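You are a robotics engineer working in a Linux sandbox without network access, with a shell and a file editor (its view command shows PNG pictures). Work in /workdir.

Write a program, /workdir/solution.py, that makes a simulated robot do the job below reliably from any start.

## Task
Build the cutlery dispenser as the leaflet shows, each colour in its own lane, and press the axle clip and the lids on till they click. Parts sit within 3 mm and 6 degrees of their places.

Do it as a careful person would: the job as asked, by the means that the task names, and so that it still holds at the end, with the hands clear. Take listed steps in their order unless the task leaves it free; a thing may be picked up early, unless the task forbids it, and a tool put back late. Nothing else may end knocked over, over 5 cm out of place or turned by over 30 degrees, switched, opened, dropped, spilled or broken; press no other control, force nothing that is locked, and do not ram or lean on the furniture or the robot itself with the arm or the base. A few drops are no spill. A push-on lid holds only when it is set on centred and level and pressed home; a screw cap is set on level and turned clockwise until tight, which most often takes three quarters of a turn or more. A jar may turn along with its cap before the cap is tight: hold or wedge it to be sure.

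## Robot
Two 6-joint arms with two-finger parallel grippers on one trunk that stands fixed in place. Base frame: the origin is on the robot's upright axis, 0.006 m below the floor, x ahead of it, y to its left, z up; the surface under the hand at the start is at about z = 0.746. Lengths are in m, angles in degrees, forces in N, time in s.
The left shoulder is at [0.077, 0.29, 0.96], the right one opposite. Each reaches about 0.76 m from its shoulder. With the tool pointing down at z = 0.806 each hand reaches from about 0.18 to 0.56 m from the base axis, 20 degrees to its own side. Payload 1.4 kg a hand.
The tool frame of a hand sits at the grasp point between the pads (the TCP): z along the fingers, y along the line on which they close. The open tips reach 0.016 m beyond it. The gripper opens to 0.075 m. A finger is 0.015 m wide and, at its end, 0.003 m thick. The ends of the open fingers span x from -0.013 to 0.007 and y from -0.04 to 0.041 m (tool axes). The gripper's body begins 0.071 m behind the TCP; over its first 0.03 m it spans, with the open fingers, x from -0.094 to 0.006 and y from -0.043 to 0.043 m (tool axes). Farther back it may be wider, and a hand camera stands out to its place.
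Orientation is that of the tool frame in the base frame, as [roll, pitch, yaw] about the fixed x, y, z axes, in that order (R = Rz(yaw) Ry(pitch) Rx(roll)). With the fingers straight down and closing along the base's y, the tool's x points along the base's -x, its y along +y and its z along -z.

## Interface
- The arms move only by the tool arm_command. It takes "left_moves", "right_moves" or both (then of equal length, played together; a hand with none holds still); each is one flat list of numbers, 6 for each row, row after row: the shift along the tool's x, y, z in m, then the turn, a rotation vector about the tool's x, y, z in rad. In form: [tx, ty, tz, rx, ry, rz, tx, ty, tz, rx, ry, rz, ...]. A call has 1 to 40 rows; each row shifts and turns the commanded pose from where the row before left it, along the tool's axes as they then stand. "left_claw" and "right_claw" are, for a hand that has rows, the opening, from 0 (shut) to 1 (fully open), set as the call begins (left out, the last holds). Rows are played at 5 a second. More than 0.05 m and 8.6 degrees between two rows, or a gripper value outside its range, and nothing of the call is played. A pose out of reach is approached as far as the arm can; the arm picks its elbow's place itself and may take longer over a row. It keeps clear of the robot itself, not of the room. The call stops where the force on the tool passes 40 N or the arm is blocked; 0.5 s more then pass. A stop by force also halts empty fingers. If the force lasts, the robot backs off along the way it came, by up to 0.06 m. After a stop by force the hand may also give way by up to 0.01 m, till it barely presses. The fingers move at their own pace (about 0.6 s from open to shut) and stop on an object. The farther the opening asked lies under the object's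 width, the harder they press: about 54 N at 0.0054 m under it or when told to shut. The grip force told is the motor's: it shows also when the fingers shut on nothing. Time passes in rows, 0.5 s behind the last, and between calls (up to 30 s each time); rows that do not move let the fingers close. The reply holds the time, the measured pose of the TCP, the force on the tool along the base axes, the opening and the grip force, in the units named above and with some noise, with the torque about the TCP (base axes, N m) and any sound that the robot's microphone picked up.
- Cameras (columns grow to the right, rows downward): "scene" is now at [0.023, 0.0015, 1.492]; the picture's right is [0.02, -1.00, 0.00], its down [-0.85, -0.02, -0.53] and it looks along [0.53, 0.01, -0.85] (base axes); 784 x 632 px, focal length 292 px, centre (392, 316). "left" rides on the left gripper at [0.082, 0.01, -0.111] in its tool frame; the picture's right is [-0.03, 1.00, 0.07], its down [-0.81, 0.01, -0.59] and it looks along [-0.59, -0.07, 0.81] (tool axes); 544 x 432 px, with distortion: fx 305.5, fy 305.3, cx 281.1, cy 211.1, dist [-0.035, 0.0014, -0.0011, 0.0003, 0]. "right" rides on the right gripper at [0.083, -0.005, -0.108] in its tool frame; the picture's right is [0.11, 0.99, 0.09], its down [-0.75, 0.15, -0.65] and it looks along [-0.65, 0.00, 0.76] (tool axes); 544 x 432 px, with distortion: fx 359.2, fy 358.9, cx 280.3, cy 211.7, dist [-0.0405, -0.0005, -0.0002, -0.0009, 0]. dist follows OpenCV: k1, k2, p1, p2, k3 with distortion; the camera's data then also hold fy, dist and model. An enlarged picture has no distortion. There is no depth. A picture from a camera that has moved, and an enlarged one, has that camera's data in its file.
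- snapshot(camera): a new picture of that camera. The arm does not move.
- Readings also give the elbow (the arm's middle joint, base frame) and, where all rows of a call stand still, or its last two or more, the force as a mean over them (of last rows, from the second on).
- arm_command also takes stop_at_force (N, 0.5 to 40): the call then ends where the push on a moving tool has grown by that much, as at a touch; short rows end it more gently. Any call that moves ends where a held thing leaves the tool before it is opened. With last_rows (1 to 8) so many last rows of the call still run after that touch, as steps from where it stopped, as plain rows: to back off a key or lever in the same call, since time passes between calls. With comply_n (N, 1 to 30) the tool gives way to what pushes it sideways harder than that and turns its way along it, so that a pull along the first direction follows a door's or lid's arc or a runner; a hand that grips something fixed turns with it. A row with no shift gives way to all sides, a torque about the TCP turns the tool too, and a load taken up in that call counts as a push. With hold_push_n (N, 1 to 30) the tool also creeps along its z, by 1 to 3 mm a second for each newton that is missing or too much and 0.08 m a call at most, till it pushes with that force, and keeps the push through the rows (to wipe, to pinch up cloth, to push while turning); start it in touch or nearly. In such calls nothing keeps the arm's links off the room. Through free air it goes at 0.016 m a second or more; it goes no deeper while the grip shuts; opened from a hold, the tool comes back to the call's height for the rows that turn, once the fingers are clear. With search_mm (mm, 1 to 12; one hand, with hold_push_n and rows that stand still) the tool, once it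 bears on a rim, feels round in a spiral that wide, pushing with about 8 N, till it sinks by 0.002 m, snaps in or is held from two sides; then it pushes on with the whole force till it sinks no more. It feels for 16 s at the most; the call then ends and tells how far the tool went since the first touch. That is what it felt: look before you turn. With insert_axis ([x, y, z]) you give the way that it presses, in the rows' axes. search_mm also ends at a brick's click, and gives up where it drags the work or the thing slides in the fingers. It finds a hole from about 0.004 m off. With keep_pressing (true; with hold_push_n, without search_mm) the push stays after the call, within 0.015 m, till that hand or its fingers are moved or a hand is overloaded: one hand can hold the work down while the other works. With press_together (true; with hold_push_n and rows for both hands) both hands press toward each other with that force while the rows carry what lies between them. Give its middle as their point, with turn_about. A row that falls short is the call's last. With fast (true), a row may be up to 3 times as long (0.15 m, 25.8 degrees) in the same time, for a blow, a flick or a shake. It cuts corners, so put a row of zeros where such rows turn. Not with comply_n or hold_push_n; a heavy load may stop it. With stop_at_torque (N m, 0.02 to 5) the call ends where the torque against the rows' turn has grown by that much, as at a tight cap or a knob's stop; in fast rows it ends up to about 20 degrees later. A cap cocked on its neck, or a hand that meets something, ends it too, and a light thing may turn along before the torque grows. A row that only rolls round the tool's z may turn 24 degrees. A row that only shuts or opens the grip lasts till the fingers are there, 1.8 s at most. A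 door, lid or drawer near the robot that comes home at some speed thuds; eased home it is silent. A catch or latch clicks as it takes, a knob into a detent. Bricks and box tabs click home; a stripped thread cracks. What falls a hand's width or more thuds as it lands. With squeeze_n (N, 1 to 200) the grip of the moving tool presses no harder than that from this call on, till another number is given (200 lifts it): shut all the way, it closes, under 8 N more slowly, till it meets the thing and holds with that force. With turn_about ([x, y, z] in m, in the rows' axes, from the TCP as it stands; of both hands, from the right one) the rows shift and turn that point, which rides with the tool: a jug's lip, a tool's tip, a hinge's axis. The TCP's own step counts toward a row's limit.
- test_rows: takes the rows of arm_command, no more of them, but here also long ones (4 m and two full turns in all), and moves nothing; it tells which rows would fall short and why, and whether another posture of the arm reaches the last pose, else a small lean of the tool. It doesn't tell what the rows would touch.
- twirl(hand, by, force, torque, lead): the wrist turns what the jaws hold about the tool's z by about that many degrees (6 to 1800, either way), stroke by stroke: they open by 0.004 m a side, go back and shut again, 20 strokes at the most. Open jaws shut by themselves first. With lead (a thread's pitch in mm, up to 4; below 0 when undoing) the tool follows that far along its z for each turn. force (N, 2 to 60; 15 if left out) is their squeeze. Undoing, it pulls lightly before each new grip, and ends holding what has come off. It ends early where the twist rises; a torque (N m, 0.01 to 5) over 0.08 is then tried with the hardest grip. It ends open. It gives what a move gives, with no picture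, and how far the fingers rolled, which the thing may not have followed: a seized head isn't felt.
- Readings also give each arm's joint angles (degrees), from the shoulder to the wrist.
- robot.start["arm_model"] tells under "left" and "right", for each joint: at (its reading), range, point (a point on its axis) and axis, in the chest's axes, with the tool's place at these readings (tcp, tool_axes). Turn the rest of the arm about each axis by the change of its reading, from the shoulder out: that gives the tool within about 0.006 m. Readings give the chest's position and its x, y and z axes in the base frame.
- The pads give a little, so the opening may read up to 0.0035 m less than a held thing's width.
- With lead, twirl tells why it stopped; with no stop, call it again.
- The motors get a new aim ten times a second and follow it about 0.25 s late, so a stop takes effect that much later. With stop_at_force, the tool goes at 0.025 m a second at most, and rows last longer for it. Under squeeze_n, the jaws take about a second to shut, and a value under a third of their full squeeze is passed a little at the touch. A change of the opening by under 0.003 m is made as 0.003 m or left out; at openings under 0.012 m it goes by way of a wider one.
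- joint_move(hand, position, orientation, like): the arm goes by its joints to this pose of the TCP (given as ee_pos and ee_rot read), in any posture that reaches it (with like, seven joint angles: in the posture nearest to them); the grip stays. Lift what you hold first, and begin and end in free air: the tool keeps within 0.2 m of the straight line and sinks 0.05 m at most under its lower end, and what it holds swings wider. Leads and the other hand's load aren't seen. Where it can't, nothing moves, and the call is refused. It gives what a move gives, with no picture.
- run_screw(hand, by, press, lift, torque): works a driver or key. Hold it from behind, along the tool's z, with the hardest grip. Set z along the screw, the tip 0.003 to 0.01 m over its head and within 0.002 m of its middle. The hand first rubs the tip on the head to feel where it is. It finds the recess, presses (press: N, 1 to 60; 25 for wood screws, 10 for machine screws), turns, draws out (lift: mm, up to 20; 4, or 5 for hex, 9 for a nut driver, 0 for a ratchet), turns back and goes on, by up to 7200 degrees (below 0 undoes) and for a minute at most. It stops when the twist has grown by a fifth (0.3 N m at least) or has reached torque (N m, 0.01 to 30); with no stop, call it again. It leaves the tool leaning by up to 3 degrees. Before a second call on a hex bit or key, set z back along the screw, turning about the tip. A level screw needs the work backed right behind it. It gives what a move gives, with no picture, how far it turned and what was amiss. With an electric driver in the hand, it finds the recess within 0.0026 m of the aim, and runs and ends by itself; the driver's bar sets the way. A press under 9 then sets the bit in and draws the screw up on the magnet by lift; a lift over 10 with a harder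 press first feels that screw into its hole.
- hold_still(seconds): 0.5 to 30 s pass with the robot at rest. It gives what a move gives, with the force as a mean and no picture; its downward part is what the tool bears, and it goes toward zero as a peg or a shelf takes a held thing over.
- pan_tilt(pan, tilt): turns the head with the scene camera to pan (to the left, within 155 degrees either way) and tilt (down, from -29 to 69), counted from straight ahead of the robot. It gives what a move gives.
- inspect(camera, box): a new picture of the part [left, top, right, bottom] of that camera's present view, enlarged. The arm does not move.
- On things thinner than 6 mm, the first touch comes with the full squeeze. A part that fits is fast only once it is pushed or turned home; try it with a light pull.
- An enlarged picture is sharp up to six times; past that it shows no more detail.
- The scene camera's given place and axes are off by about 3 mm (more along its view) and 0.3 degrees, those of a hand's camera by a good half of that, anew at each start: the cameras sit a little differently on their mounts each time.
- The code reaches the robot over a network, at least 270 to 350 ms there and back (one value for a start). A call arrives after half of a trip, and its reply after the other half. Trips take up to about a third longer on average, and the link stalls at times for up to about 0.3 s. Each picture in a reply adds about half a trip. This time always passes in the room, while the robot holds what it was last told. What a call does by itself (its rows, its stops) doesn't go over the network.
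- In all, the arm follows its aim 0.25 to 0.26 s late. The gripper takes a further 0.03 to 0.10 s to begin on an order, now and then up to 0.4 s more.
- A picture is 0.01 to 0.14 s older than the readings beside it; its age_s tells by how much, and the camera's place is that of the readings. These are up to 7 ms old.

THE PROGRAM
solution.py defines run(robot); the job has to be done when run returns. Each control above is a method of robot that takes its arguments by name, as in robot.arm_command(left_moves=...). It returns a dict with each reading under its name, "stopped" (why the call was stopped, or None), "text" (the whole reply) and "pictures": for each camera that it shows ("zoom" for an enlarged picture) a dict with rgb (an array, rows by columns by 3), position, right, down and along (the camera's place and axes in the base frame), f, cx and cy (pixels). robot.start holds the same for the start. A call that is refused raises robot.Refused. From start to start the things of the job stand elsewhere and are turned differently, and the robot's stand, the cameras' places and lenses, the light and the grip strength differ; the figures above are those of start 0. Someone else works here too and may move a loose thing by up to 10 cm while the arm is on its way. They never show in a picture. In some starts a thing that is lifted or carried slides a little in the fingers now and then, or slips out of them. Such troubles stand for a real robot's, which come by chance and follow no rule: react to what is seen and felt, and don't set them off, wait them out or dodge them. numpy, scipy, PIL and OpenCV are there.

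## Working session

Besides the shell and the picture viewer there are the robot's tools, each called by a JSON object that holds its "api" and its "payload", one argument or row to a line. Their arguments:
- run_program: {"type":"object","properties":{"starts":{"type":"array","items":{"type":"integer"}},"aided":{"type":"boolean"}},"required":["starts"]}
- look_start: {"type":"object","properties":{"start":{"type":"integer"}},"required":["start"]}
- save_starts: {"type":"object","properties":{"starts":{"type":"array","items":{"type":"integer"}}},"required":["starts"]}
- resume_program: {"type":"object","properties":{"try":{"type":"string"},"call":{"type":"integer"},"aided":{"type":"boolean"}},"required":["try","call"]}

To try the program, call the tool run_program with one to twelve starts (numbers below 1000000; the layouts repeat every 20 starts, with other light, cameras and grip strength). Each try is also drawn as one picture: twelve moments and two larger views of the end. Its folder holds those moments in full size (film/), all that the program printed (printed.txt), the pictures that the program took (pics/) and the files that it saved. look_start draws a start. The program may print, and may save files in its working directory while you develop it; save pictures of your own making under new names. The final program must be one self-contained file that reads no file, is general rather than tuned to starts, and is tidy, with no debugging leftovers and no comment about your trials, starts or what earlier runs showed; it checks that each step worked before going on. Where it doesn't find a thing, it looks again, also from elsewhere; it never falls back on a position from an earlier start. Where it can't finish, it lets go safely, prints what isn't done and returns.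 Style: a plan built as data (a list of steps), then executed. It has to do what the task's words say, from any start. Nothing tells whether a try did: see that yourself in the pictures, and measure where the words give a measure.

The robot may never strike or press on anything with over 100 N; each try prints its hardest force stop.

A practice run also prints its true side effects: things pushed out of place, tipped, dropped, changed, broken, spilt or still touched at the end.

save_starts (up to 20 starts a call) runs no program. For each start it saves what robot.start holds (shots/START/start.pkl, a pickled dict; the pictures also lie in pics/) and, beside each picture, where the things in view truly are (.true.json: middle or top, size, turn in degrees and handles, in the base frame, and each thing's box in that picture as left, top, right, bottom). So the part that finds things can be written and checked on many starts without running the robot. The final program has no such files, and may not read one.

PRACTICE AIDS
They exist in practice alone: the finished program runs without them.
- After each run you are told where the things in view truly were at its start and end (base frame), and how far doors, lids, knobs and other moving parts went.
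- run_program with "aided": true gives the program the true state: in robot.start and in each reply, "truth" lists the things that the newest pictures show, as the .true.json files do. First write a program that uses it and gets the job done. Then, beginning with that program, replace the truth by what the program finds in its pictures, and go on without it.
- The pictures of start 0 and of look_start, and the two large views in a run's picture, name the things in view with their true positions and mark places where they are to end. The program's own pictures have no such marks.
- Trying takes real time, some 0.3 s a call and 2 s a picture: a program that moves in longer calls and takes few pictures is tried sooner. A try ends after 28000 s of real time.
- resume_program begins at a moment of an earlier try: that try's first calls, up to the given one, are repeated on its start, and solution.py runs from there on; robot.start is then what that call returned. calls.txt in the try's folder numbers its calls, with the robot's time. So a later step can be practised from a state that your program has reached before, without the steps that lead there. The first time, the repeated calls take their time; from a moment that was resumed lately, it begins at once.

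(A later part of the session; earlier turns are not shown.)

{"api": "run_program", "payload": {
  "starts": [41,43,45,46,47,48,51,52,56,57,58,59],
  "aided": true
}}

```text
start 41: the program ran to its end; ended at 1664 s after 739 calls; force stops 0; side effects: none; picture: runs/030_start41/film.png
truly, at the start (base frame, m): dispenser stand middle [0.599, 0.009, 0.788], turned -88.0 degrees; catch tray middle [0.344, -0.311, 0.768], turned 96.0 degrees; green lever middle [0.375, 0.253, 0.773], turned -80.0 degrees; green magazine middle [0.569, 0.266, 0.812], turned -87.0 degrees; orange lever middle [0.394, 0.179, 0.773], turned -74.0 degrees; orange magazine middle [0.554, 0.365, 0.812], turned -82.0 degrees; blue lever middle [0.367, 0.366, 0.773], turned -78.0 degrees; blue magazine middle [0.561, 0.193, 0.812], turned 93.0 degrees; lever axle middle [0.405, -0.327, 0.774], turned -177.0 degrees; green magazine lid middle [0.526, -0.422, 0.765], turned 93.0 degrees; orange magazine lid middle [0.538, -0.344, 0.765], turned 101.0 degrees; blue magazine lid middle [0.527, -0.227, 0.765], turned 88.0 degrees; axle clip middle [0.345, -0.438, 0.778], turned 93.0 degrees; axle board middle [0.47, -0.323, 0.762], turned -87.0 degrees; magazine board middle [0.491, 0.273, 0.756], turned -87.0 degrees
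truly, at the end (base frame, m): dispenser stand middle [0.576, 0.021, 0.788], turned -86.0 degrees; catch tray middle [0.46, 0.002, 0.767], turned -86.0 degrees; green lever middle [0.496, 0.073, 0.823], turned -86.0 degrees; green magazine middle [0.63, 0.083, 0.862], turned -86.0 degrees; orange lever middle [0.5, 0.006, 0.823], turned -86.0 degrees; orange magazine middle [0.634, 0.015, 0.862], turned -86.0 degrees; blue lever middle [0.505, -0.062, 0.823], turned -86.0 degrees; blue magazine middle [0.639, -0.052, 0.862], turned 94.0 degrees; lever axle middle [0.518, 0.007, 0.814], turned -176.0 degrees; green magazine lid middle [0.63, 0.083, 0.919], turned -86.0 degrees; orange magazine lid middle [0.634, 0.015, 0.919], turned 94.0 degrees; blue magazine lid middle [0.639, -0.052, 0.919], turned 94.0 degrees; axle clip middle [0.51, 0.119, 0.827], turned -80.0 degrees; axle board middle [0.468, -0.323, 0.762], turned -87.0 degrees; magazine board middle [0.494, 0.267, 0.756], turned -86.0 degrees
truly, parts that move: brown carton back bottom flap turns from 90 (shut) to 0 (open) degrees: 0 at the start, 0 to 0 on the way, 0 at the end
snap on the clip: the clip did not click
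The dispenser is built.

start 43: the program ran to its end; ended at 1441 s after 609 calls; force stops 0; side effects: none; picture: runs/030_start43/film.png
truly, at the start (base frame, m): dispenser stand middle [0.54, -0.014, 0.788], turned -93.0 degrees; catch tray middle [0.371, -0.287, 0.767], turned 92.0 degrees; green lever middle [0.383, 0.203, 0.772], turned -115.0 degrees; green magazine middle [0.573, 0.356, 0.813], turned 78.0 degrees; orange lever middle [0.372, 0.271, 0.772], turned -106.0 degrees; orange magazine middle [0.57, 0.266, 0.813], turned 81.0 degrees; blue lever middle [0.382, 0.369, 0.772], turned -97.0 degrees; blue magazine middle [0.547, 0.184, 0.813], turned -86.0 degrees; lever axle middle [0.442, -0.315, 0.773], turned -178.0 degrees; green magazine lid middle [0.569, -0.401, 0.764], turned 83.0 degrees; orange magazine lid middle [0.575, -0.225, 0.764], turned 99.0 degrees; blue magazine lid middle [0.587, -0.313, 0.764], turned 94.0 degrees; axle clip middle [0.376, -0.43, 0.778], turned 92.0 degrees; axle board middle [0.51, -0.312, 0.761], turned -88.0 degrees; magazine board middle [0.498, 0.268, 0.754], turned -95.0 degrees
truly, at the end (base frame, m): dispenser stand middle [0.54, -0.014, 0.788], turned -93.0 degrees; catch tray middle [0.415, -0.018, 0.766], turned -93.0 degrees; green lever middle [0.463, 0.052, 0.825], turned -93.0 degrees; green magazine middle [0.603, 0.043, 0.867], turned 87.0 degrees; orange lever middle [0.458, -0.02, 0.825], turned -93.0 degrees; orange magazine middle [0.599, -0.028, 0.867], turned 87.0 degrees; blue lever middle [0.454, -0.091, 0.825], turned -94.0 degrees; blue magazine middle [0.595, -0.099, 0.867], turned -93.0 degrees; lever axle middle [0.477, -0.02, 0.816], turned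 177.0 degrees; green magazine lid middle [0.603, 0.043, 0.926], turned 87.0 degrees; orange magazine lid middle [0.599, -0.028, 0.926], turned 87.0 degrees; blue magazine lid middle [0.595, -0.099, 0.926], turned 87.0 degrees; axle clip middle [0.484, 0.098, 0.83], turned 86.0 degrees; axle board middle [0.51, -0.312, 0.761], turned -88.0 degrees
snap on the clip: the clip is not where it was
The dispenser is built.

start 45: the program did not end by itself; ended at 27 s after 18 calls; force stops 0; side effects: none; picture: runs/030_start45/film.png
truly, at the start (base frame, m): dispenser stand middle [0.577, 0.01, 0.78], turned -91.0 degrees; catch tray middle [0.362, -0.246, 0.759], turned 92.0 degrees; green lever middle [0.372, 0.39, 0.766], turned -89.0 degrees; green magazine middle [0.568, 0.321, 0.807], turned 99.0 degrees; orange lever middle [0.38, 0.205, 0.766], turned -88.0 degrees; orange magazine middle [0.556, 0.404, 0.807], turned -93.0 degrees; blue lever middle [0.366, 0.319, 0.765], turned -75.0 degrees; blue magazine middle [0.573, 0.236, 0.807], turned -85.0 degrees; lever axle middle [0.423, -0.271, 0.766], turned 180.0 degrees; green magazine lid middle [0.543, -0.284, 0.756], turned 84.0 degrees; orange magazine lid middle [0.561, -0.361, 0.756], turned -98.0 degrees; blue magazine lid middle [0.539, -0.18, 0.756], turned -85.0 degrees; axle clip middle [0.335, -0.398, 0.77], turned 79.0 degrees; magazine board middle [0.496, 0.306, 0.747], turned -89.0 degrees; axle board middle [0.491, -0.271, 0.753], turned -90.0 degrees
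truly, at the end (base frame, m): dispenser stand middle [0.577, 0.01, 0.78], turned -91.0 degrees; catch tray middle [0.362, -0.246, 0.759], turned 92.0 degrees; green lever middle [0.372, 0.39, 0.766], turned -89.0 degrees; green magazine middle [0.568, 0.321, 0.807], turned 99.0 degrees; orange lever middle [0.38, 0.205, 0.766], turned -88.0 degrees; orange magazine middle [0.556, 0.404, 0.807], turned -93.0 degrees; blue lever middle [0.366, 0.319, 0.765], turned -75.0 degrees; blue magazine middle [0.573, 0.236, 0.807], turned -85.0 degrees; lever axle middle [0.423, -0.271, 0.766], turned 180.0 degrees; green magazine lid middle [0.543, -0.284, 0.756], turned 84.0 degrees; orange magazine lid middle [0.561, -0.361, 0.756], turned -98.0 degrees; blue magazine lid middle [0.539, -0.18, 0.756], turned -85.0 degrees; axle clip middle [0.335, -0.398, 0.77], turned 79.0 degrees; magazine board middle [0.496, 0.306, 0.747], turned -89.0 degrees; axle board middle [0.491, -0.271, 0.753], turned -90.0 degrees

start 46: the program ran to its end; ended at 1836 s after 890 calls; force stops 0; side effects: none; picture: runs/030_start46/film.png
truly, at the start (base frame, m): dispenser stand middle [0.573, 0.056, 0.776], turned -85.0 degrees; catch tray middle [0.387, -0.194, 0.756], turned 85.0 degrees; green lever middle [0.388, 0.263, 0.763], turned -74.0 degrees; green magazine middle [0.553, 0.25, 0.801], turned -74.0 degrees; orange lever middle [0.382, 0.397, 0.763], turned -66.0 degrees; orange magazine middle [0.548, 0.413, 0.801], turned -95.0 degrees; blue lever middle [0.389, 0.323, 0.763], turned -73.0 degrees; blue magazine middle [0.537, 0.337, 0.801], turned 86.0 degrees; lever axle middle [0.45, -0.229, 0.762], turned 175.0 degrees; green magazine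 lid middle [0.575, -0.319, 0.753], turned -104.0 degrees; orange magazine lid middle [0.582, -0.241, 0.753], turned 85.0 degrees; blue magazine lid middle [0.578, -0.169, 0.753], turned -97.0 degrees; axle clip middle [0.368, -0.313, 0.766], turned -80.0 degrees; axle board middle [0.515, -0.235, 0.75], turned -95.0 degrees; magazine board middle [0.498, 0.337, 0.745], turned -86.0 degrees
truly, at the end (base frame, m): dispenser stand middle [0.573, 0.161, 0.776], turned -104.0 degrees; catch tray middle [0.456, 0.179, 0.755], turned 76.0 degrees; green lever middle [0.513, 0.236, 0.812], turned -104.0 degrees; green magazine middle [0.567, 0.311, 0.801], turned -98.0 degrees; orange lever middle [0.496, 0.169, 0.812], turned -104.0 degrees; orange magazine middle [0.613, 0.458, 0.801], turned -113.0 degrees; blue lever middle [0.479, 0.104, 0.812], turned -104.0 degrees; blue magazine middle [0.579, 0.39, 0.801], turned 68.0 degrees; lever axle middle [0.383, -0.221, 0.748], turned 18.0 degrees; green magazine lid middle [0.588, -0.318, 0.753], turned -103.0 degrees; orange magazine lid middle [0.593, -0.239, 0.753], turned 86.0 degrees; blue magazine lid middle [0.588, -0.167, 0.753], turned -96.0 degrees; axle clip middle [0.381, -0.316, 0.766], turned -78.0 degrees; magazine board middle [0.541, 0.402, 0.745], turned -104.0 degrees
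thread the axle: the stand is not where it was
thread the axle: the right arm is not where it was sent
thread the axle: the axle does not go in
thread the axle: the axle does not go in
thread the axle: the axle does not go in
thread the axle: the right arm is not where it was sent
Not done: thread the axle; snap on the clip; put in the blue magazine; put in the orange magazine; put in the green magazine; press on the green lid; press on the orange lid; press on the blue lid; confirm the tray

start 47: the program ran to its end; ended at 1020 s after 400 calls; force stops 0; side effects: none; picture: runs/030_start47/film.png
truly, at the start (base frame, m): dispenser stand middle [0.55, -0.039, 0.787], turned -103.0 degrees; catch tray middle [0.419, -0.266, 0.769], turned 78.0 degrees; green lever middle [0.393, 0.201, 0.774], turned -66.0 degrees; green magazine middle [0.561, 0.381, 0.81], turned 105.0 degrees; orange lever middle [0.379, 0.279, 0.774], turned -69.0 degrees; orange magazine middle [0.563, 0.225, 0.81], turned 115.0 degrees; blue lever middle [0.375, 0.342, 0.774], turned -72.0 degrees; blue magazine middle [0.556, 0.311, 0.81], turned 99.0 degrees; lever axle middle [0.473, -0.305, 0.774], turned 168.0 degrees; green magazine lid middle [0.581, -0.39, 0.766], turned 78.0 degrees; orange magazine lid middle [0.591, -0.318, 0.766], turned 73.0 degrees; blue magazine lid middle [0.608, -0.253, 0.766], turned 78.0 degrees; axle clip middle [0.393, -0.388, 0.778], turned 78.0 degrees; magazine board middle [0.498, 0.288, 0.758], turned -79.0 degrees; axle board middle [0.531, -0.318, 0.763], turned -102.0 degrees
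truly, at the end (base frame, m): dispenser stand middle [0.59, 0.039, 0.787], turned -122.0 degrees; catch tray middle [0.494, 0.088, 0.768], turned -122.0 degrees; green lever middle [0.558, 0.121, 0.819], turned -122.0 degrees; green magazine middle [0.566, 0.394, 0.81], turned 102.0 degrees; orange lever middle [0.525, 0.068, 0.819], turned -122.0 degrees; orange magazine middle [0.56, 0.238, 0.81], turned 113.0 degrees; blue lever middle [0.493, 0.016, 0.819], turned -122.0 degrees; blue magazine middle [0.557, 0.324, 0.81], turned 96.0 degrees; lever axle middle [0.466, -0.142, 0.76], turned -13.0 degrees; green magazine lid middle [0.581, -0.39, 0.766], turned 78.0 degrees; orange magazine lid middle [0.591, -0.318, 0.766], turned 73.0 degrees; blue magazine lid middle [0.608, -0.253, 0.766], turned 78.0 degrees; axle clip middle [0.393, -0.388, 0.778], turned 78.0 degrees; axle board middle [0.531, -0.318, 0.763], turned -102.0 degrees; magazine board middle [0.498, 0.304, 0.758], turned -82.0 degrees
put in the blue lever: the left arm was stopped: stopped in row 7 (left hand): the held thing left the tool; the commanded pose is now the measured one
thread the axle: the axle is not where it was
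thread the axle: the fingers missed the axle
thread the axle: the fingers missed the axle
thread the axle: the fingers missed the axle
thread the axle: the fingers missed the axle
thread the axle: the fingers missed the axle
Not done: thread the axle; snap on the clip; put in the blue magazine; put in the orange magazine; put in the green magazine; press on the green lid; press on the orange lid; press on the blue lid; confirm the tray

start 48: the program ran to its end; ended at 1520 s after 648 calls; force stops 0; side effects: none; picture: runs/030_start48/film.png
truly, at the start (base frame, m): dispenser stand middle [0.56, -0.012, 0.783], turned -96.0 degrees; catch tray middle [0.37, -0.242, 0.764], turned 87.0 degrees; green lever middle [0.41, 0.348, 0.771], turned -90.0 degrees; green magazine middle [0.591, 0.219, 0.807], turned 94.0 degrees; orange lever middle [0.432, 0.272, 0.771], turned -69.0 degrees; orange magazine middle [0.602, 0.388, 0.807], turned -69.0 degrees; blue lever middle [0.429, 0.184, 0.771], turned -79.0 degrees; blue magazine middle [0.605, 0.308, 0.807], turned -83.0 degrees; lever axle middle [0.43, -0.273, 0.77], turned 177.0 degrees; green magazine lid middle [0.565, -0.21, 0.761], turned 82.0 degrees; orange magazine lid middle [0.556, -0.361, 0.761], turned 86.0 degrees; blue magazine lid middle [0.542, -0.29, 0.761], turned -92.0 degrees; axle clip middle [0.359, -0.349, 0.773], turned 91.0 degrees; magazine board middle [0.534, 0.298, 0.754], turned -84.0 degrees; axle board middle [0.491, -0.276, 0.758], turned -93.0 degrees
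truly, at the end (base frame, m): dispenser stand middle [0.56, -0.012, 0.783], turned -96.0 degrees; catch tray middle [0.452, -0.01, 0.763], turned 84.0 degrees; green lever middle [0.494, 0.05, 0.816], turned -96.0 degrees; green magazine middle [0.618, 0.037, 0.852], turned 84.0 degrees; orange lever middle [0.488, -0.013, 0.816], turned -96.0 degrees; orange magazine middle [0.611, -0.027, 0.852], turned -96.0 degrees; blue lever middle [0.481, -0.076, 0.816], turned -96.0 degrees; blue magazine middle [0.606, -0.089, 0.852], turned -96.0 degrees; lever axle middle [0.504, -0.015, 0.807], turned 174.0 degrees; green magazine lid middle [0.618, 0.037, 0.905], turned 84.0 degrees; orange magazine lid middle [0.611, -0.027, 0.905], turned 84.0 degrees; blue magazine lid middle [0.606, -0.089, 0.905], turned -96.0 degrees; axle clip middle [0.514, 0.089, 0.819], turned 82.0 degrees; axle board middle [0.491, -0.276, 0.758], turned -93.0 degrees
put in the blue lever: the blue lever is not where it was
press on the orange lid: the orange lid did not click
The dispenser is built.

start 51: the program ran to its end; ended at 2373 s after 1133 calls; force stops 0; side effects: none; picture: runs/030_start51/film.png
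truly, at the start (base frame, m): dispenser stand middle [0.545, 0.01, 0.781], turned -96.0 degrees; catch tray middle [0.409, -0.197, 0.763], turned 65.0 degrees; green lever middle [0.415, 0.21, 0.769], turned -83.0 degrees; green magazine middle [0.562, 0.401, 0.805], turned -89.0 degrees; orange lever middle [0.372, 0.359, 0.769], turned -76.0 degrees; orange magazine middle [0.589, 0.32, 0.805], turned -92.0 degrees; blue lever middle [0.385, 0.287, 0.769], turned -76.0 degrees; blue magazine middle [0.589, 0.233, 0.805], turned 93.0 degrees; lever axle middle [0.453, -0.247, 0.769], turned 155.0 degrees; green magazine lid middle [0.567, -0.302, 0.76], turned 69.0 degrees; orange magazine lid middle [0.534, -0.36, 0.76], turned 68.0 degrees; blue magazine lid middle [0.586, -0.223, 0.76], turned -119.0 degrees; axle clip middle [0.356, -0.31, 0.772], turned -116.0 degrees; axle board middle [0.507, -0.272, 0.757], turned -115.0 degrees; magazine board middle [0.508, 0.306, 0.753], turned -76.0 degrees
truly, at the end (base frame, m): dispenser stand middle [0.593, -0.005, 0.781], turned -93.0 degrees; catch tray middle [0.486, -0.008, 0.762], turned 87.0 degrees; green lever middle [0.526, 0.052, 0.814], turned -93.0 degrees; green magazine middle [0.648, 0.045, 0.85], turned -93.0 degrees; orange lever middle [0.523, -0.01, 0.814], turned -93.0 degrees; orange magazine middle [0.645, -0.017, 0.85], turned -93.0 degrees; blue lever middle [0.519, -0.073, 0.814], turned -93.0 degrees; blue magazine middle [0.642, -0.079, 0.85], turned 87.0 degrees; lever axle middle [0.538, -0.011, 0.806], turned 177.0 degrees; green magazine lid middle [0.648, 0.045, 0.901], turned -93.0 degrees; orange magazine lid middle [0.645, -0.017, 0.901], turned 87.0 degrees; blue magazine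 lid middle [0.642, -0.079, 0.901], turned -93.0 degrees; axle clip middle [0.544, 0.092, 0.818], turned -95.0 degrees; magazine board middle [0.509, 0.306, 0.753], turned -76.0 degrees
put in the orange lever: the stand is not where it was
put in the orange lever: the left arm is not where it was sent
put in the orange lever: the orange lever does not go in
put in the orange lever: the orange lever does not go in
put in the orange lever: the orange lever does not go in
The dispenser is built.

start 52: the program ran to its end; ended at 1445 s after 628 calls; force stops 0; side effects: none; picture: runs/030_start52/film.png
truly, at the start (base frame, m): dispenser stand middle [0.54, 0.071, 0.781], turned -77.0 degrees; catch tray middle [0.376, -0.207, 0.761], turned 88.0 degrees; green lever middle [0.363, 0.379, 0.767], turned -96.0 degrees; green magazine middle [0.545, 0.349, 0.806], turned 95.0 degrees; orange lever middle [0.375, 0.275, 0.767], turned -76.0 degrees; orange magazine middle [0.536, 0.436, 0.806], turned 97.0 degrees; blue lever middle [0.378, 0.448, 0.767], turned -102.0 degrees; blue magazine middle [0.538, 0.283, 0.806], turned -84.0 degrees; lever axle middle [0.441, -0.238, 0.767], turned 178.0 degrees; green magazine lid middle [0.574, -0.337, 0.758], turned -91.0 degrees; orange magazine lid middle [0.56, -0.156, 0.758], turned -101.0 degrees; blue magazine lid middle [0.556, -0.235, 0.758], turned 78.0 degrees; axle clip middle [0.371, -0.343, 0.772], turned 88.0 degrees; magazine board middle [0.486, 0.362, 0.75], turned -93.0 degrees; axle board middle [0.505, -0.24, 0.755], turned -92.0 degrees
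truly, at the end (base frame, m): dispenser stand middle [0.541, 0.071, 0.781], turned -77.0 degrees; catch tray middle [0.43, 0.035, 0.76], turned -76.0 degrees; green lever middle [0.453, 0.11, 0.817], turned -77.0 degrees; green magazine middle [0.583, 0.14, 0.855], turned 103.0 degrees; orange lever middle [0.468, 0.045, 0.817], turned -76.0 degrees; orange magazine middle [0.598, 0.075, 0.855], turned 103.0 degrees; blue lever middle [0.484, -0.021, 0.817], turned -77.0 degrees; blue magazine middle [0.614, 0.01, 0.855], turned -77.0 degrees; lever axle middle [0.485, 0.049, 0.808], turned 13.0 degrees; green magazine lid middle [0.583, 0.14, 0.912], turned -77.0 degrees; orange magazine lid middle [0.598, 0.075, 0.912], turned -77.0 degrees; blue magazine lid middle [0.614, 0.01, 0.912], turned 103.0 degrees; axle clip middle [0.459, 0.157, 0.821], turned 102.0 degrees; magazine board middle [0.487, 0.362, 0.75], turned -93.0 degrees
The dispenser is built.

start 56: the program did not end by itself; ended at 40 s after 19 calls; force stops 0; side effects: none; picture: runs/030_start56/film.png
truly, at the start (base frame, m): dispenser stand middle [0.584, -0.013, 0.785], turned -96.0 degrees; catch tray middle [0.358, -0.262, 0.766], turned 87.0 degrees; green lever middle [0.402, 0.209, 0.772], turned -92.0 degrees; green magazine middle [0.559, 0.183, 0.808], turned -91.0 degrees; orange lever middle [0.413, 0.281, 0.772], turned -114.0 degrees; orange magazine middle [0.572, 0.333, 0.808], turned 81.0 degrees; blue lever middle [0.409, 0.347, 0.772], turned -108.0 degrees; blue magazine middle [0.56, 0.245, 0.808], turned 85.0 degrees; lever axle middle [0.418, -0.292, 0.772], turned 177.0 degrees; green magazine lid middle [0.528, -0.292, 0.763], turned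 82.0 degrees; orange magazine lid middle [0.544, -0.218, 0.763], turned -93.0 degrees; blue magazine lid middle [0.527, -0.368, 0.763], turned 78.0 degrees; axle clip middle [0.374, -0.382, 0.776], turned 93.0 degrees; axle board middle [0.478, -0.295, 0.76], turned -93.0 degrees; magazine board middle [0.514, 0.27, 0.756], turned -96.0 degrees
truly, at the end (base frame, m): dispenser stand middle [0.584, -0.013, 0.785], turned -96.0 degrees; catch tray middle [0.358, -0.262, 0.766], turned 87.0 degrees; green lever middle [0.402, 0.209, 0.772], turned -92.0 degrees; green magazine middle [0.559, 0.183, 0.808], turned -91.0 degrees; orange lever middle [0.413, 0.281, 0.772], turned -114.0 degrees; orange magazine middle [0.572, 0.333, 0.808], turned 81.0 degrees; blue lever middle [0.409, 0.347, 0.772], turned -108.0 degrees; blue magazine middle [0.56, 0.245, 0.808], turned 85.0 degrees; lever axle middle [0.418, -0.292, 0.772], turned 177.0 degrees; green magazine lid middle [0.528, -0.292, 0.763], turned 82.0 degrees; orange magazine lid middle [0.544, -0.218, 0.763], turned -93.0 degrees; blue magazine lid middle [0.527, -0.368, 0.763], turned 78.0 degrees; axle clip middle [0.374, -0.382, 0.776], turned 93.0 degrees; axle board middle [0.478, -0.295, 0.76], turned -93.0 degrees

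start 57: the program crashed; ended at 1086 s after 460 calls; force stops 0; side effects: dispenser blue is still touched; picture: runs/030_start57/film.png
truly, at the start (base frame, m): dispenser stand middle [0.588, 0.025, 0.786], turned -85.0 degrees; catch tray middle [0.385, -0.231, 0.765], turned 78.0 degrees; green lever middle [0.374, 0.234, 0.77], turned -126.0 degrees; green magazine middle [0.541, 0.215, 0.811], turned -95.0 degrees; orange lever middle [0.396, 0.389, 0.77], turned -67.0 degrees; orange magazine middle [0.547, 0.302, 0.811], turned -95.0 degrees; blue lever middle [0.385, 0.314, 0.77], turned -101.0 degrees; blue magazine middle [0.554, 0.384, 0.811], turned -85.0 degrees; lever axle middle [0.441, -0.27, 0.771], turned 174.0 degrees; green magazine lid middle [0.592, -0.206, 0.761], turned 79.0 degrees; orange magazine lid middle [0.579, -0.293, 0.761], turned 85.0 degrees; blue magazine lid middle [0.556, -0.374, 0.761], turned -95.0 degrees; axle clip middle [0.384, -0.362, 0.775], turned 75.0 degrees; magazine board middle [0.495, 0.312, 0.752], turned -96.0 degrees; axle board middle [0.508, -0.277, 0.758], turned -96.0 degrees
truly, at the end (base frame, m): dispenser stand middle [0.588, 0.025, 0.786], turned -85.0 degrees; catch tray middle [0.469, 0.004, 0.764], turned 95.0 degrees; green lever middle [0.503, 0.079, 0.822], turned -85.0 degrees; green magazine middle [0.543, 0.213, 0.811], turned -95.0 degrees; orange lever middle [0.508, 0.009, 0.822], turned -85.0 degrees; orange magazine middle [0.549, 0.3, 0.811], turned -94.0 degrees; blue lever middle [0.514, -0.062, 0.822], turned -85.0 degrees; blue magazine middle [0.654, -0.049, 0.864], turned 95.0 degrees; lever axle middle [0.527, 0.01, 0.813], turned 5.0 degrees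; green magazine lid middle [0.592, -0.206, 0.761], turned 79.0 degrees; orange magazine lid middle [0.579, -0.293, 0.761], turned 85.0 degrees; blue magazine lid middle [0.556, -0.374, 0.761], turned -95.0 degrees; axle clip middle [0.517, 0.127, 0.827], turned 93.0 degrees; cutlery dispenser leaflet middle [0.904, -0.046, 0.876], turned -82.0 degrees; axle board middle [0.508, -0.277, 0.758], turned -96.0 degrees; magazine board middle [0.497, 0.31, 0.752], turned -95.0 degrees
ls/robot_link.py", line 75, in <module>
  File "solution.py", line 2438, in run
    else: _run(robot)
          ~~~~^^^^^^^
  File "solution.py", line 2296, in run
    undone += assembly(builder.lanes) if undone else work_off(builder, assembly(builder.lanes))
                                                     ~~~~~~~~^^^^^^^^^^^^^^^^^^^^^^^^^^^^^^^^^^
  File "solution.py", line 2289, in work_off
    return list(itertools.dropwhile(functools.partial(carry_out, builder), steps))
  File "solution.py", line 2427, in carry_out
    return _carry(b,step)
  File "solution.py", line 2278, in carry_out
    getattr(builder, step.action)(step.subject)
    ~~~~~~~~~~~~~~~~~~~~~~~~~~~~~^^^^^^^^^^^^^^
  File "solution.py", line 2350, in f
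    try: r=g(s,*a,**k)
           ~^^^^^^^^^^
  File "solution.py", line 2119, in put_in
    self.centre(arm, part)
    ~~~~~~~~~~~^^^^^^^^^^^
  File "solution.py", line 2350, in f
    try: r=g(s,*a,**k)
           ~^^^^^^^^^^
  File "solution.py", line 2097, in centre
    self.watch(arm, part)
    ~~~~~~~~~~^^^^^^^^^^^
  File "solution.py", line 2350, in f
    try: r=g(s,*a,**k)
           ~^^^^^^^^^^
  File "solution.py", line 2023, in watch
    self.eyes.rematch(self.look_at_work(part), part, SLID, arm.tool)
                      ~~~~~~~~~~~~~~~~~^^^^^^
  File "solution.py", line 2015, in look_at_work
    if world.fit(views, built).get(STAND, 1) < world.SURE_MATCH and self.eyes.rematch(views, STAND, NUDGED) < 0.45:
       ~~~~~~~~~^^^^^^^^^^^^^^
  File "solution.py", line 2384, in fit
    r=_fit(s,views,names,keep); t=[]; S=STATE['sight']
  File "solution.py", line 1058, in fit
    step = search(sightings, axes * np.sqrt(np.abs(variances)), self.rng)
  File "solution.py", line 673, in search
    _, sizes, axes = np.linalg.svd(motion / math.sqrt(len(motion) / 2), full_matrices=False)
                     ~~~~~~~~~~~~~^^^^^^^^^^^^^^^^^^^^^^^^^^^^^^^^^^^^^^^^^^^^^^^^^^^^^^^^^^
    u, s, vh = gufunc(a, signature=signature)
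               ~~~~~~^^^^^^^^^^^^^^^^^^^^^^^^
    raise LinAlgError("SVD did not converge")
numpy.linalg.LinAlgError: SVD did not converge

start 58: the program ran to its end; ended at 1682 s after 767 calls; force stops 0; side effects: none; picture: runs/030_start58/film.png
truly, at the start (base frame, m): dispenser stand middle [0.569, -0.021, 0.781], turned -95.0 degrees; catch tray middle [0.376, -0.265, 0.761], turned -99.0 degrees; green lever middle [0.37, 0.191, 0.767], turned -87.0 degrees; green magazine middle [0.565, 0.327, 0.806], turned -115.0 degrees; orange lever middle [0.391, 0.3, 0.767], turned -96.0 degrees; orange magazine middle [0.538, 0.253, 0.806], turned -110.0 degrees; blue lever middle [0.41, 0.357, 0.767], turned -107.0 degrees; blue magazine middle [0.539, 0.161, 0.806], turned 79.0 degrees; lever axle middle [0.434, -0.299, 0.767], turned 171.0 degrees; green magazine lid middle [0.56, -0.251, 0.758], turned 80.0 degrees; orange magazine lid middle [0.538, -0.394, 0.758], turned 83.0 degrees; blue magazine lid middle [0.565, -0.32, 0.758], turned 81.0 degrees; axle clip middle [0.351, -0.395, 0.771], turned 81.0 degrees; magazine board middle [0.501, 0.267, 0.749], turned -101.0 degrees; axle board middle [0.499, -0.309, 0.755], turned -99.0 degrees
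truly, at the end (base frame, m): dispenser stand middle [0.57, -0.021, 0.781], turned -95.0 degrees; catch tray middle [0.451, -0.021, 0.76], turned 85.0 degrees; green lever middle [0.498, 0.044, 0.817], turned -95.0 degrees; green magazine middle [0.631, 0.032, 0.856], turned -95.0 degrees; orange lever middle [0.492, -0.023, 0.817], turned -95.0 degrees; orange magazine middle [0.626, -0.035, 0.856], turned -95.0 degrees; blue lever middle [0.485, -0.092, 0.817], turned -95.0 degrees; blue magazine middle [0.62, -0.103, 0.856], turned 85.0 degrees; lever axle middle [0.509, -0.025, 0.808], turned -5.0 degrees; green magazine lid middle [0.631, 0.032, 0.913], turned 85.0 degrees; orange magazine lid middle [0.626, -0.035, 0.913], turned 85.0 degrees; blue magazine lid middle [0.62, -0.103, 0.913], turned 85.0 degrees; axle clip middle [0.519, 0.088, 0.821], turned 85.0 degrees; axle board middle [0.499, -0.309, 0.755], turned -99.0 degrees
snap on the clip: the right arm was stopped: stopped in row 5 (right hand): the arm was blocked; the commanded pose is now the measured one
press on the blue lid: the blue lid did not click
The dispenser is built.

start 59: the program ran to its end; ended at 1493 s after 634 calls; force stops 0; side effects: none; picture: runs/030_start59/film.png
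truly, at the start (base frame, m): dispenser stand middle [0.548, 0.006, 0.783], turned -93.0 degrees; catch tray middle [0.364, -0.293, 0.763], turned 88.0 degrees; green lever middle [0.434, 0.216, 0.769], turned -99.0 degrees; green magazine middle [0.606, 0.29, 0.807], turned -101.0 degrees; orange lever middle [0.432, 0.374, 0.769], turned -59.0 degrees; orange magazine middle [0.607, 0.369, 0.807], turned -99.0 degrees; blue lever middle [0.431, 0.291, 0.769], turned -123.0 degrees; blue magazine middle [0.584, 0.222, 0.807], turned 76.0 degrees; lever axle middle [0.431, -0.311, 0.769], turned 178.0 degrees; green magazine lid middle [0.562, -0.33, 0.76], turned 87.0 degrees; orange magazine lid middle [0.558, -0.399, 0.76], turned 88.0 degrees; blue magazine lid middle [0.563, -0.23, 0.76], turned -92.0 degrees; axle clip middle [0.359, -0.43, 0.773], turned 89.0 degrees; axle board middle [0.495, -0.312, 0.757], turned -92.0 degrees; magazine board middle [0.541, 0.286, 0.752], turned -93.0 degrees
truly, at the end (base frame, m): dispenser stand middle [0.548, 0.005, 0.783], turned -93.0 degrees; catch tray middle [0.433, 0.001, 0.762], turned -93.0 degrees; green lever middle [0.475, 0.066, 0.818], turned -93.0 degrees; green magazine middle [0.606, 0.059, 0.856], turned -93.0 degrees; orange lever middle [0.472, 0.0, 0.818], turned -93.0 degrees; orange magazine middle [0.603, -0.007, 0.856], turned -93.0 degrees; blue lever middle [0.469, -0.067, 0.818], turned -92.0 degrees; blue magazine middle [0.601, -0.073, 0.856], turned 87.0 degrees; lever axle middle [0.489, -0.002, 0.809], turned 177.0 degrees; green magazine lid middle [0.606, 0.059, 0.912], turned 87.0 degrees; orange magazine lid middle [0.603, -0.007, 0.912], turned 87.0 degrees; blue magazine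 lid middle [0.601, -0.073, 0.912], turned -93.0 degrees; axle clip middle [0.494, 0.109, 0.822], turned 87.0 degrees; axle board middle [0.495, -0.308, 0.757], turned -93.0 degrees
put in the orange lever: the left arm is not where it was sent
snap on the clip: the clip did not click
The dispenser is built.
```

```bash
cd /workdir; tail -5 runs/030_start45/log.txt | cut -c1-150; cat runs/030_start45/printed.txt | tail; tail -4 runs/030_start56/log.txt| cut -c1-150; cat runs/030_start56/printed.txt | tail -5; free -g; nproc; cat /sys/fs/cgroup/memory.max /sys/fs/cgroup/memory.events; df -h /workdir | tail -1; ./st 030
```

```text
   0  survey stand
   4   take_stock
   4    fit #5 stand 0.83 (s0.83/2045) d11.4 a0.4
   0  survey stand
   5   take_stock
   5    fit #5 stand 0.83 (s0.82/1774) d4.1 a0.3
               total        used        free      shared  buff/cache   available
Mem:               3           0           2           0           1           3
Swap:              0           0           0
2
/dev/vda        252G   16G   66G  20% /
== 030_start41
 122 tray; 205 lev; 299 lev; 390 lev; 508 axle; 680 clip; 946 ! the clip did not click; 950 TEXT ['heard: pop'] None; 996 mag;1096 mag;1188 mag;1272 lid;1310 HO;1423 lid;1549 lid;1661 SAY The dispenser is built.;1661 end;
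== 030_start43
 105 tray; 221 lev; 313 lev; 391 lev; 504 axle; 639 clip; 657 ! the clip is not where it was; 753 mag; 854 mag; 953 mag;1114 lid;1221 lid;1330 lid;1439 SAY The dispenser is built.;1439 end;
== 030_start45

== 030_start46
 161 tray; 245 lev; 347 lev; 431 lev; 544 axle; 696 ! the stand is not where it was; 743 ! the right arm is not where it was sent;1033 ! the axle does not go in;1342 ! the axle does not go in;1752 ! the axle does not go in;1780 ! the right arm is not where it was sent;1836 ! thread the axle; snap on the clip; put in the blue magazine; put in the orange magazine; put in the gre;1836 end;
== 030_start47
 176 tray; 281 lev; 383 lev; 470 lev; 521 TEXT ['heard: thud', 'stopped in row 7 (left hand): the held thing left the tool; the commanded pose is n; 522 ! the left arm was stopped: stopped in row 7 (left hand): the held thing left the tool; the commanded pos; 616 axle; 795 ! the axle is not where it was; 850 ! the fingers missed the axle; 887 ! the fingers missed the axle; 925 ! the fingers missed the axle; 967 ! the fingers missed the axle;1006 ! the fingers missed the axle;1020 ! thread the axle; snap on the clip; put in the blue magazine; put in the orange magazine; put in the gre;1020 end;
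== 030_start48
 119 tray; 229 lev; 332 lev; 426 lev; 451 ! the blue lever is not where it was; 594 axle; 723 clip; 816 mag; 905 mag;1002 mag;1096 lid;1211 lid;1322 TEXT ['stops so far: 1', 'stopped in row 5 (right hand): the arm was blocked (hand on something outside);;1323 TEXT ['stops so far: 1'] None;1326 TEXT ['stops so far: 1'] None;1326 ! the orange lid did not click;1333 TEXT ['stops so far: 1'] None;1342 TEXT ['stops so far: 1'] None;1346 TEXT ['stops so far: 1'] None;1349 TEXT ['stops so far: 1'] None;1351 TEXT ['stops so far: 1'] None;1353 TEXT ['stops so far: 1'] None;1355 TEXT ['stops so far: 1'] None;1357 TEXT ['stops so far: 1'] None;1359 TEXT ['stops so far: 1'] None;1362 TEXT ['stops so far: 1'] None;1368 TEXT ['stops so far: 1'] None;1372 TEXT ['stops so far: 1'] None;1376 TEXT ['stops so far: 1'] None;1380 TEXT ['stops so far: 1'] None;1382 TEXT ['stops so far: 1'] None;1384 TEXT ['stops so far: 1'] None;1386 TEXT ['stops so far: 1'] None;1396 TEXT ['stops so far: 1'] None;1399 TEXT ['stops so far: 1'] None;1401 TEXT ['stops so far: 1'] None;1405 TEXT ['stops so far: 1'] None;1407 TEXT ['stops so far: 1'] None;1409 TEXT ['stops so far: 1'] None;1414 TEXT ['stops so far: 1'] None;1416 TEXT ['stops so far: 1'] None;1416 lid;1424 TEXT ['stops so far: 1'] None;1430 TEXT ['stops so far: 1'] None;1433 TEXT ['stops so far: 1'] None;1437 TEXT ['stops so far: 1'] None;1439 TEXT ['stops so far: 1'] None;1441 TEXT ['stops so far: 1'] None;1443 TEXT ['stops so far: 1'] None;1444 TEXT ['stops so far: 1'] None;1447 TEXT ['stops so far: 1'] None;1455 TEXT ['stops so far: 1'] None;1462 TEXT ['stops so far: 1'] None;1467 TEXT ['stops so far: 1'] None;1472 TEXT ['stops so far: 1'] None;1474 TEXT ['stops so far: 1'] None;1475 TEXT ['stops so far: 1'] None;1478 TEXT ['stops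 so far: 1'] None;1488 TEXT ['stops so far: 1'] None;1491 TEXT ['stops so far: 1'] None;1493 TEXT ['stops so far: 1'] None;1497 TEXT ['stops so far: 1'] None;1499 TEXT ['stops so far: 1'] None;1501 TEXT ['stops so far: 1'] None;1503 TEXT ['stops so far: 1'] None;1508 TEXT ['stops so far: 1'] None;1511 TEXT ['stops so far: 1'] None;1517 TEXT ['stops so far: 1'] None;1517 SAY The dispenser is built.;1517 end;
== 030_start51
 160 tray; 236 lev; 343 lev; 456 ! the stand is not where it was; 494 ! the left arm is not where it was sent; 716 ! the orange lever does not go in; 862 ! the orange lever does not go in;1022 ! the orange lever does not go in;1193 lev;1385 axle;1532 clip;1618 mag;1702 mag;1833 mag;1942 lid;1983 HO;2127 lid;2258 lid;2370 SAY The dispenser is built.;2370 end;
== 030_start52
 116 tray; 214 lev; 346 lev; 455 lev; 570 axle; 740 clip; 829 mag; 920 mag;1008 mag;1094 lid;1224 lid;1323 lid;1442 SAY The dispenser is built.;1442 end;
== 030_start56

== 030_start57
 123 tray; 210 lev; 296 lev; 391 lev; 440 TEXT ['stopped in row 5 (left hand): the held thing left the tool; the commanded pose is now the measured; 442 ! the left arm was stopped: stopped in row 5 (left hand): the held thing left the tool; the commanded pos; 482 HO; 662 axle; 821 clip; 928 mag; 968 HO;1083 end;
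== 030_start58
 150 tray; 249 lev; 350 lev; 433 lev; 564 axle; 725 clip; 840 TEXT ['stops so far: 1', 'stopped in row 5 (right hand): the arm was blocked; the commanded pose is now t; 842 TEXT ['stops so far: 1'] None; 842 ! the right arm was stopped: stopped in row 5 (right hand): the arm was blocked; the commanded pose is no; 843 TEXT ['stops so far: 1'] None; 846 TEXT ['stops so far: 1'] None; 848 TEXT ['stops so far: 1'] None; 850 TEXT ['stops so far: 1'] None; 854 TEXT ['stops so far: 1'] None; 859 TEXT ['stops so far: 1'] None; 860 TEXT ['stops so far: 1'] None; 862 TEXT ['stops so far: 1'] None; 864 TEXT ['stops so far: 1'] None; 866 TEXT ['stops so far: 1'] None; 868 TEXT ['stops so far: 1'] None; 872 TEXT ['stops so far: 1'] None; 875 TEXT ['stops so far: 1'] None; 877 TEXT ['stops so far: 1'] None; 879 TEXT ['stops so far: 1'] None; 881 TEXT ['stops so far: 1'] None; 886 TEXT ['stops so far: 1'] None; 887 TEXT ['stops so far: 1'] None; 889 TEXT ['stops so far: 1'] None; 889 mag; 894 TEXT ['stops so far: 1'] None; 902 TEXT ['stops so far: 1'] None; 911 TEXT ['stops so far: 1'] None; 914 TEXT ['stops so far: 1'] None; 917 TEXT ['stops so far: 1'] None; 920 TEXT ['stops so far: 1'] None; 922 TEXT ['stops so far: 1'] None; 924 TEXT ['stops so far: 1'] None; 926 TEXT ['stops so far: 1'] None; 928 TEXT ['stops so far: 1'] None; 940 TEXT ['stops so far: 1'] None; 946 TEXT ['stops so far: 1'] None; 949 TEXT ['stops so far: 1'] None; 954 TEXT ['stops so far: 1'] None; 956 TEXT ['stops so far: 1'] None; 958 TEXT ['stops so far: 1'] None; 959 TEXT ['stops so far: 1'] None; 961 TEXT ['stops so far: 1'] None; 963 TEXT ['stops so far: 1'] None; 968 TEXT ['stops so far: 1'] None; 970 TEXT ['stops so far: 1'] None; 971 TEXT ['stops so far: 1'] None; 973 TEXT ['stops so far: 1']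 None; 975 TEXT ['stops so far: 1'] None; 980 TEXT ['stops so far: 1'] None; 982 TEXT ['stops so far: 1'] None; 984 TEXT ['stops so far: 1'] None; 986 TEXT ['stops so far: 1'] None; 987 TEXT ['stops so far: 1'] None; 989 TEXT ['stops so far: 1'] None; 991 TEXT ['stops so far: 1'] None; 993 TEXT ['stops so far: 1'] None; 998 TEXT ['stops so far: 1'] None;1003 TEXT ['stops so far: 1'] None;1008 TEXT ['stops so far: 1'] None;1009 TEXT ['stops so far: 1'] None;1011 TEXT ['stops so far: 1'] None;1016 TEXT ['stops so far: 1'] None;1019 TEXT ['stops so far: 1'] None;1024 TEXT ['stops so far: 1'] None;1026 TEXT ['stops so far: 1'] None;1028 TEXT ['stops so far: 1'] None;1030 TEXT ['stops so far: 1'] None;1032 TEXT ['stops so far: 1'] None;1037 TEXT ["left hand out of reach, approached as far as the arm can: row 1 (row 1: the arm can't take that po;1038 TEXT ['stops so far: 1'] None;1040 TEXT ['stops so far: 1'] None;1040 mag;1051 TEXT ['stops so far: 1'] None;1057 TEXT ['stops so far: 1'] None;1064 TEXT ['stops so far: 1'] None;1067 TEXT ['stops so far: 1'] None;1070 TEXT ['stops so far: 1'] None;1072 TEXT ['stops so far: 1'] None;1074 TEXT ['stops so far: 1'] None;1076 TEXT ['stops so far: 1'] None;1078 TEXT ['stops so far: 1'] None;1080 TEXT ['stops so far: 1'] None;1092 TEXT ['stops so far: 1'] None;1094 TEXT ['stops so far: 1'] None;1100 TEXT ['stops so far: 1'] None;1105 TEXT ['stops so far: 1'] None;1110 TEXT ['stops so far: 1'] None;1111 TEXT ['stops so far: 1'] None;1116 TEXT ['stops so far: 1'] None;1118 TEXT ['stops so far: 1'] None;1120 TEXT ['stops so far: 1'] None;1121 TEXT ['stops so far: 1'] None;1126 TEXT ['stops so far: 1'] None;1128 TEXT ['stops so far: 1'] None;1128 mag;1140 TEXT ['stops so far: 1'] None;1146 TEXT ['stops so far: 1'] None;1153 TEXT ['stops so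 far: 1'] None;1156 TEXT ['stops so far: 1'] None;1159 TEXT ['stops so far: 1'] None;1162 TEXT ['stops so far: 1'] None;1164 TEXT ['stops so far: 1'] None;1166 TEXT ['stops so far: 1'] None;1168 TEXT ['stops so far: 1'] None;1170 TEXT ['stops so far: 1'] None;1173 TEXT ['stops so far: 1'] None;1182 TEXT ['stops so far: 1'] None;1188 TEXT ['stops so far: 1'] None;1193 TEXT ['stops so far: 1'] None;1198 TEXT ['stops so far: 1'] None;1203 TEXT ['stops so far: 1'] None;1205 TEXT ['stops so far: 1'] None;1207 TEXT ['stops so far: 1'] None;1209 TEXT ['stops so far: 1'] None;1211 TEXT ['stops so far: 1'] None;1215 TEXT ['stops so far: 1'] None;1218 TEXT ['stops so far: 1'] None;1218 lid;1228 TEXT ['stops so far: 1'] None;1235 TEXT ['stops so far: 1'] None;1242 TEXT ['stops so far: 1'] None;1245 TEXT ['stops so far: 1'] None;1248 TEXT ['stops so far: 1'] None;1251 TEXT ['stops so far: 1'] None;1252 TEXT ['stops so far: 1'] None;1255 TEXT ['stops so far: 1'] None;1256 TEXT ['stops so far: 1'] None;1258 TEXT ['stops so far: 1'] None;1268 TEXT ['stops so far: 1'] None;1271 TEXT ['stops so far: 1'] None;1277 TEXT ['stops so far: 1'] None;1281 TEXT ['stops so far: 1'] None;1285 TEXT ['stops so far: 1'] None;1287 TEXT ['stops so far: 1'] None;1289 TEXT ['stops so far: 1'] None;1290 TEXT ['stops so far: 1'] None;1292 TEXT ['stops so far: 1'] None;1294 TEXT ['stops so far: 1'] None;1298 TEXT ['stops so far: 1'] None;1302 TEXT ['stops so far: 1'] None;1303 TEXT ['stops so far: 1'] None;1305 TEXT ['stops so far: 1'] None;1307 TEXT ['stops so far: 1'] None;1309 TEXT ['stops so far: 1'] None;1318 TEXT ['stops so far: 1'] None;1322 TEXT ['stops so far: 1'] None;1324 TEXT ['stops so far: 1'] None;1328 TEXT ['stops so far: 1'] None;1330 TEXT ['stops so far: 1'] None;1332 TEXT ['stops so far: 1']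 None;1337 TEXT ['stops so far: 1'] None;1339 TEXT ['stops so far: 1'] None;1339 lid;1347 TEXT ['stops so far: 1'] None;1354 TEXT ['stops so far: 1'] None;1356 TEXT ['stops so far: 1'] None;1359 TEXT ['stops so far: 1'] None;1362 TEXT ['stops so far: 1'] None;1364 TEXT ['stops so far: 1'] None;1365 TEXT ['stops so far: 1'] None;1367 TEXT ['stops so far: 1'] None;1369 TEXT ['stops so far: 1'] None;1379 TEXT ['stops so far: 1'] None;1380 TEXT ['stops so far: 1'] None;1387 TEXT ['stops so far: 1'] None;1392 TEXT ['stops so far: 1'] None;1395 TEXT ['stops so far: 1'] None;1397 TEXT ['stops so far: 1'] None;1399 TEXT ['stops so far: 1'] None;1401 TEXT ['stops so far: 1'] None;1403 TEXT ['stops so far: 1'] None;1404 TEXT ['stops so far: 1'] None;1408 TEXT ['stops so far: 1'] None;1410 TEXT ['stops so far: 1'] None;1412 TEXT ['stops so far: 1'] None;1413 TEXT ['stops so far: 1'] None;1416 TEXT ['stops so far: 1'] None;1425 TEXT ['stops so far: 1'] None;1429 TEXT ['stops so far: 1'] None;1430 TEXT ['stops so far: 1'] None;1435 TEXT ['stops so far: 1'] None;1437 TEXT ['stops so far: 1'] None;1439 TEXT ['stops so far: 1'] None;1441 TEXT ['stops so far: 1'] None;1446 TEXT ['stops so far: 1'] None;1448 TEXT ['stops so far: 1'] None;1448 lid;1455 TEXT ['stops so far: 1'] None;1462 TEXT ['stops so far: 1'] None;1464 TEXT ['stops so far: 1'] None;1467 TEXT ['stops so far: 1'] None;1470 TEXT ['stops so far: 1'] None;1472 TEXT ['stops so far: 1'] None;1473 TEXT ['stops so far: 1'] None;1475 TEXT ['stops so far: 1'] None;1477 TEXT ['stops so far: 1'] None;1486 TEXT ['stops so far: 1'] None;1493 TEXT ['stops so far: 1'] None;1498 TEXT ['stops so far: 1'] None;1502 TEXT ['stops so far: 1'] None;1504 TEXT ['stops so far: 1'] None;1509 TEXT ['stops so far: 1'] None;1511 TEXT ['stops so far: 1']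 None;1513 TEXT ['stops so far: 1'] None;1514 TEXT ['stops so far: 1'] None;1516 TEXT ['stops so far: 1'] None;1518 TEXT ['stops so far: 1'] None;1520 TEXT ['stops so far: 1'] None;1522 TEXT ['stops so far: 1'] None;1523 TEXT ['stops so far: 1'] None;1526 TEXT ['stops so far: 1'] None;1536 TEXT ['stops so far: 1'] None;1539 TEXT ['stops so far: 1'] None;1541 TEXT ['stops so far: 1'] None;1545 TEXT ['stops so far: 1'] None;1547 TEXT ['stops so far: 1'] None;1549 TEXT ['stops so far: 1'] None;1551 TEXT ['stops so far: 1'] None;1553 TEXT ['stops so far: 1'] None;1555 TEXT ['stops so far: 1'] None;1557 TEXT ['stops so far: 1'] None;1559 TEXT ['stops so far: 2', 'stopped in row 5 (right hand): the arm was blocked (hand on something outside);;1560 TEXT ['stops so far: 2'] None;1563 TEXT ['stops so far: 2'] None;1563 ! the blue lid did not click;1570 TEXT ['stops so far: 2'] None;1578 TEXT ['stops so far: 2'] None;1581 TEXT ['stops so far: 2'] None;1584 TEXT ['stops so far: 2'] None;1586 TEXT ['stops so far: 2'] None;1588 TEXT ['stops so far: 2'] None;1590 TEXT ['stops so far: 2'] None;1592 TEXT ['stops so far: 2'] None;1594 TEXT ['stops so far: 2'] None;1596 TEXT ['stops so far: 2'] None;1598 TEXT ['stops so far: 2'] None;1604 TEXT ['stops so far: 2'] None;1609 TEXT ['stops so far: 2'] None;1614 TEXT ['stops so far: 2'] None;1616 TEXT ['stops so far: 2'] None;1618 TEXT ['stops so far: 2'] None;1619 TEXT ['stops so far: 2'] None;1621 TEXT ['stops so far: 2'] None;1623 TEXT ['stops so far: 2'] None;1628 TEXT ['stops so far: 2'] None;1629 TEXT ['stops so far: 2'] None;1631 TEXT ['stops so far: 2'] None;1636 TEXT ['stops so far: 2'] None;1638 TEXT ['stops so far: 2'] None;1639 TEXT ['stops so far: 2'] None;1642 TEXT ['stops so far: 2'] None;1652 TEXT ['stops so far: 2'] None;1655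 TEXT ['stops so far: 2'] None;1657 TEXT ['stops so far: 2'] None;1661 TEXT ['stops so far: 2'] None;1663 TEXT ['stops so far: 2'] None;1665 TEXT ['stops so far: 2'] None;1670 TEXT ['stops so far: 2'] None;1672 TEXT ['stops so far: 2'] None;1679 TEXT ['stops so far: 2'] None;1679 SAY The dispenser is built.;1679 end;
== 030_start59
 156 tray; 239 lev; 322 lev; 380 ! the left arm is not where it was sent; 434 lev; 531 axle; 671 clip; 793 ! the clip did not click; 848 mag; 942 mag;1039 mag;1136 lid;1278 lid;1379 lid;1491 SAY The dispenser is built.;1491 end;cat: /sys/fs/cgroup/memory.max: No such file or directory
cat: /sys/fs/cgroup/memory.events: No such file or directory
```

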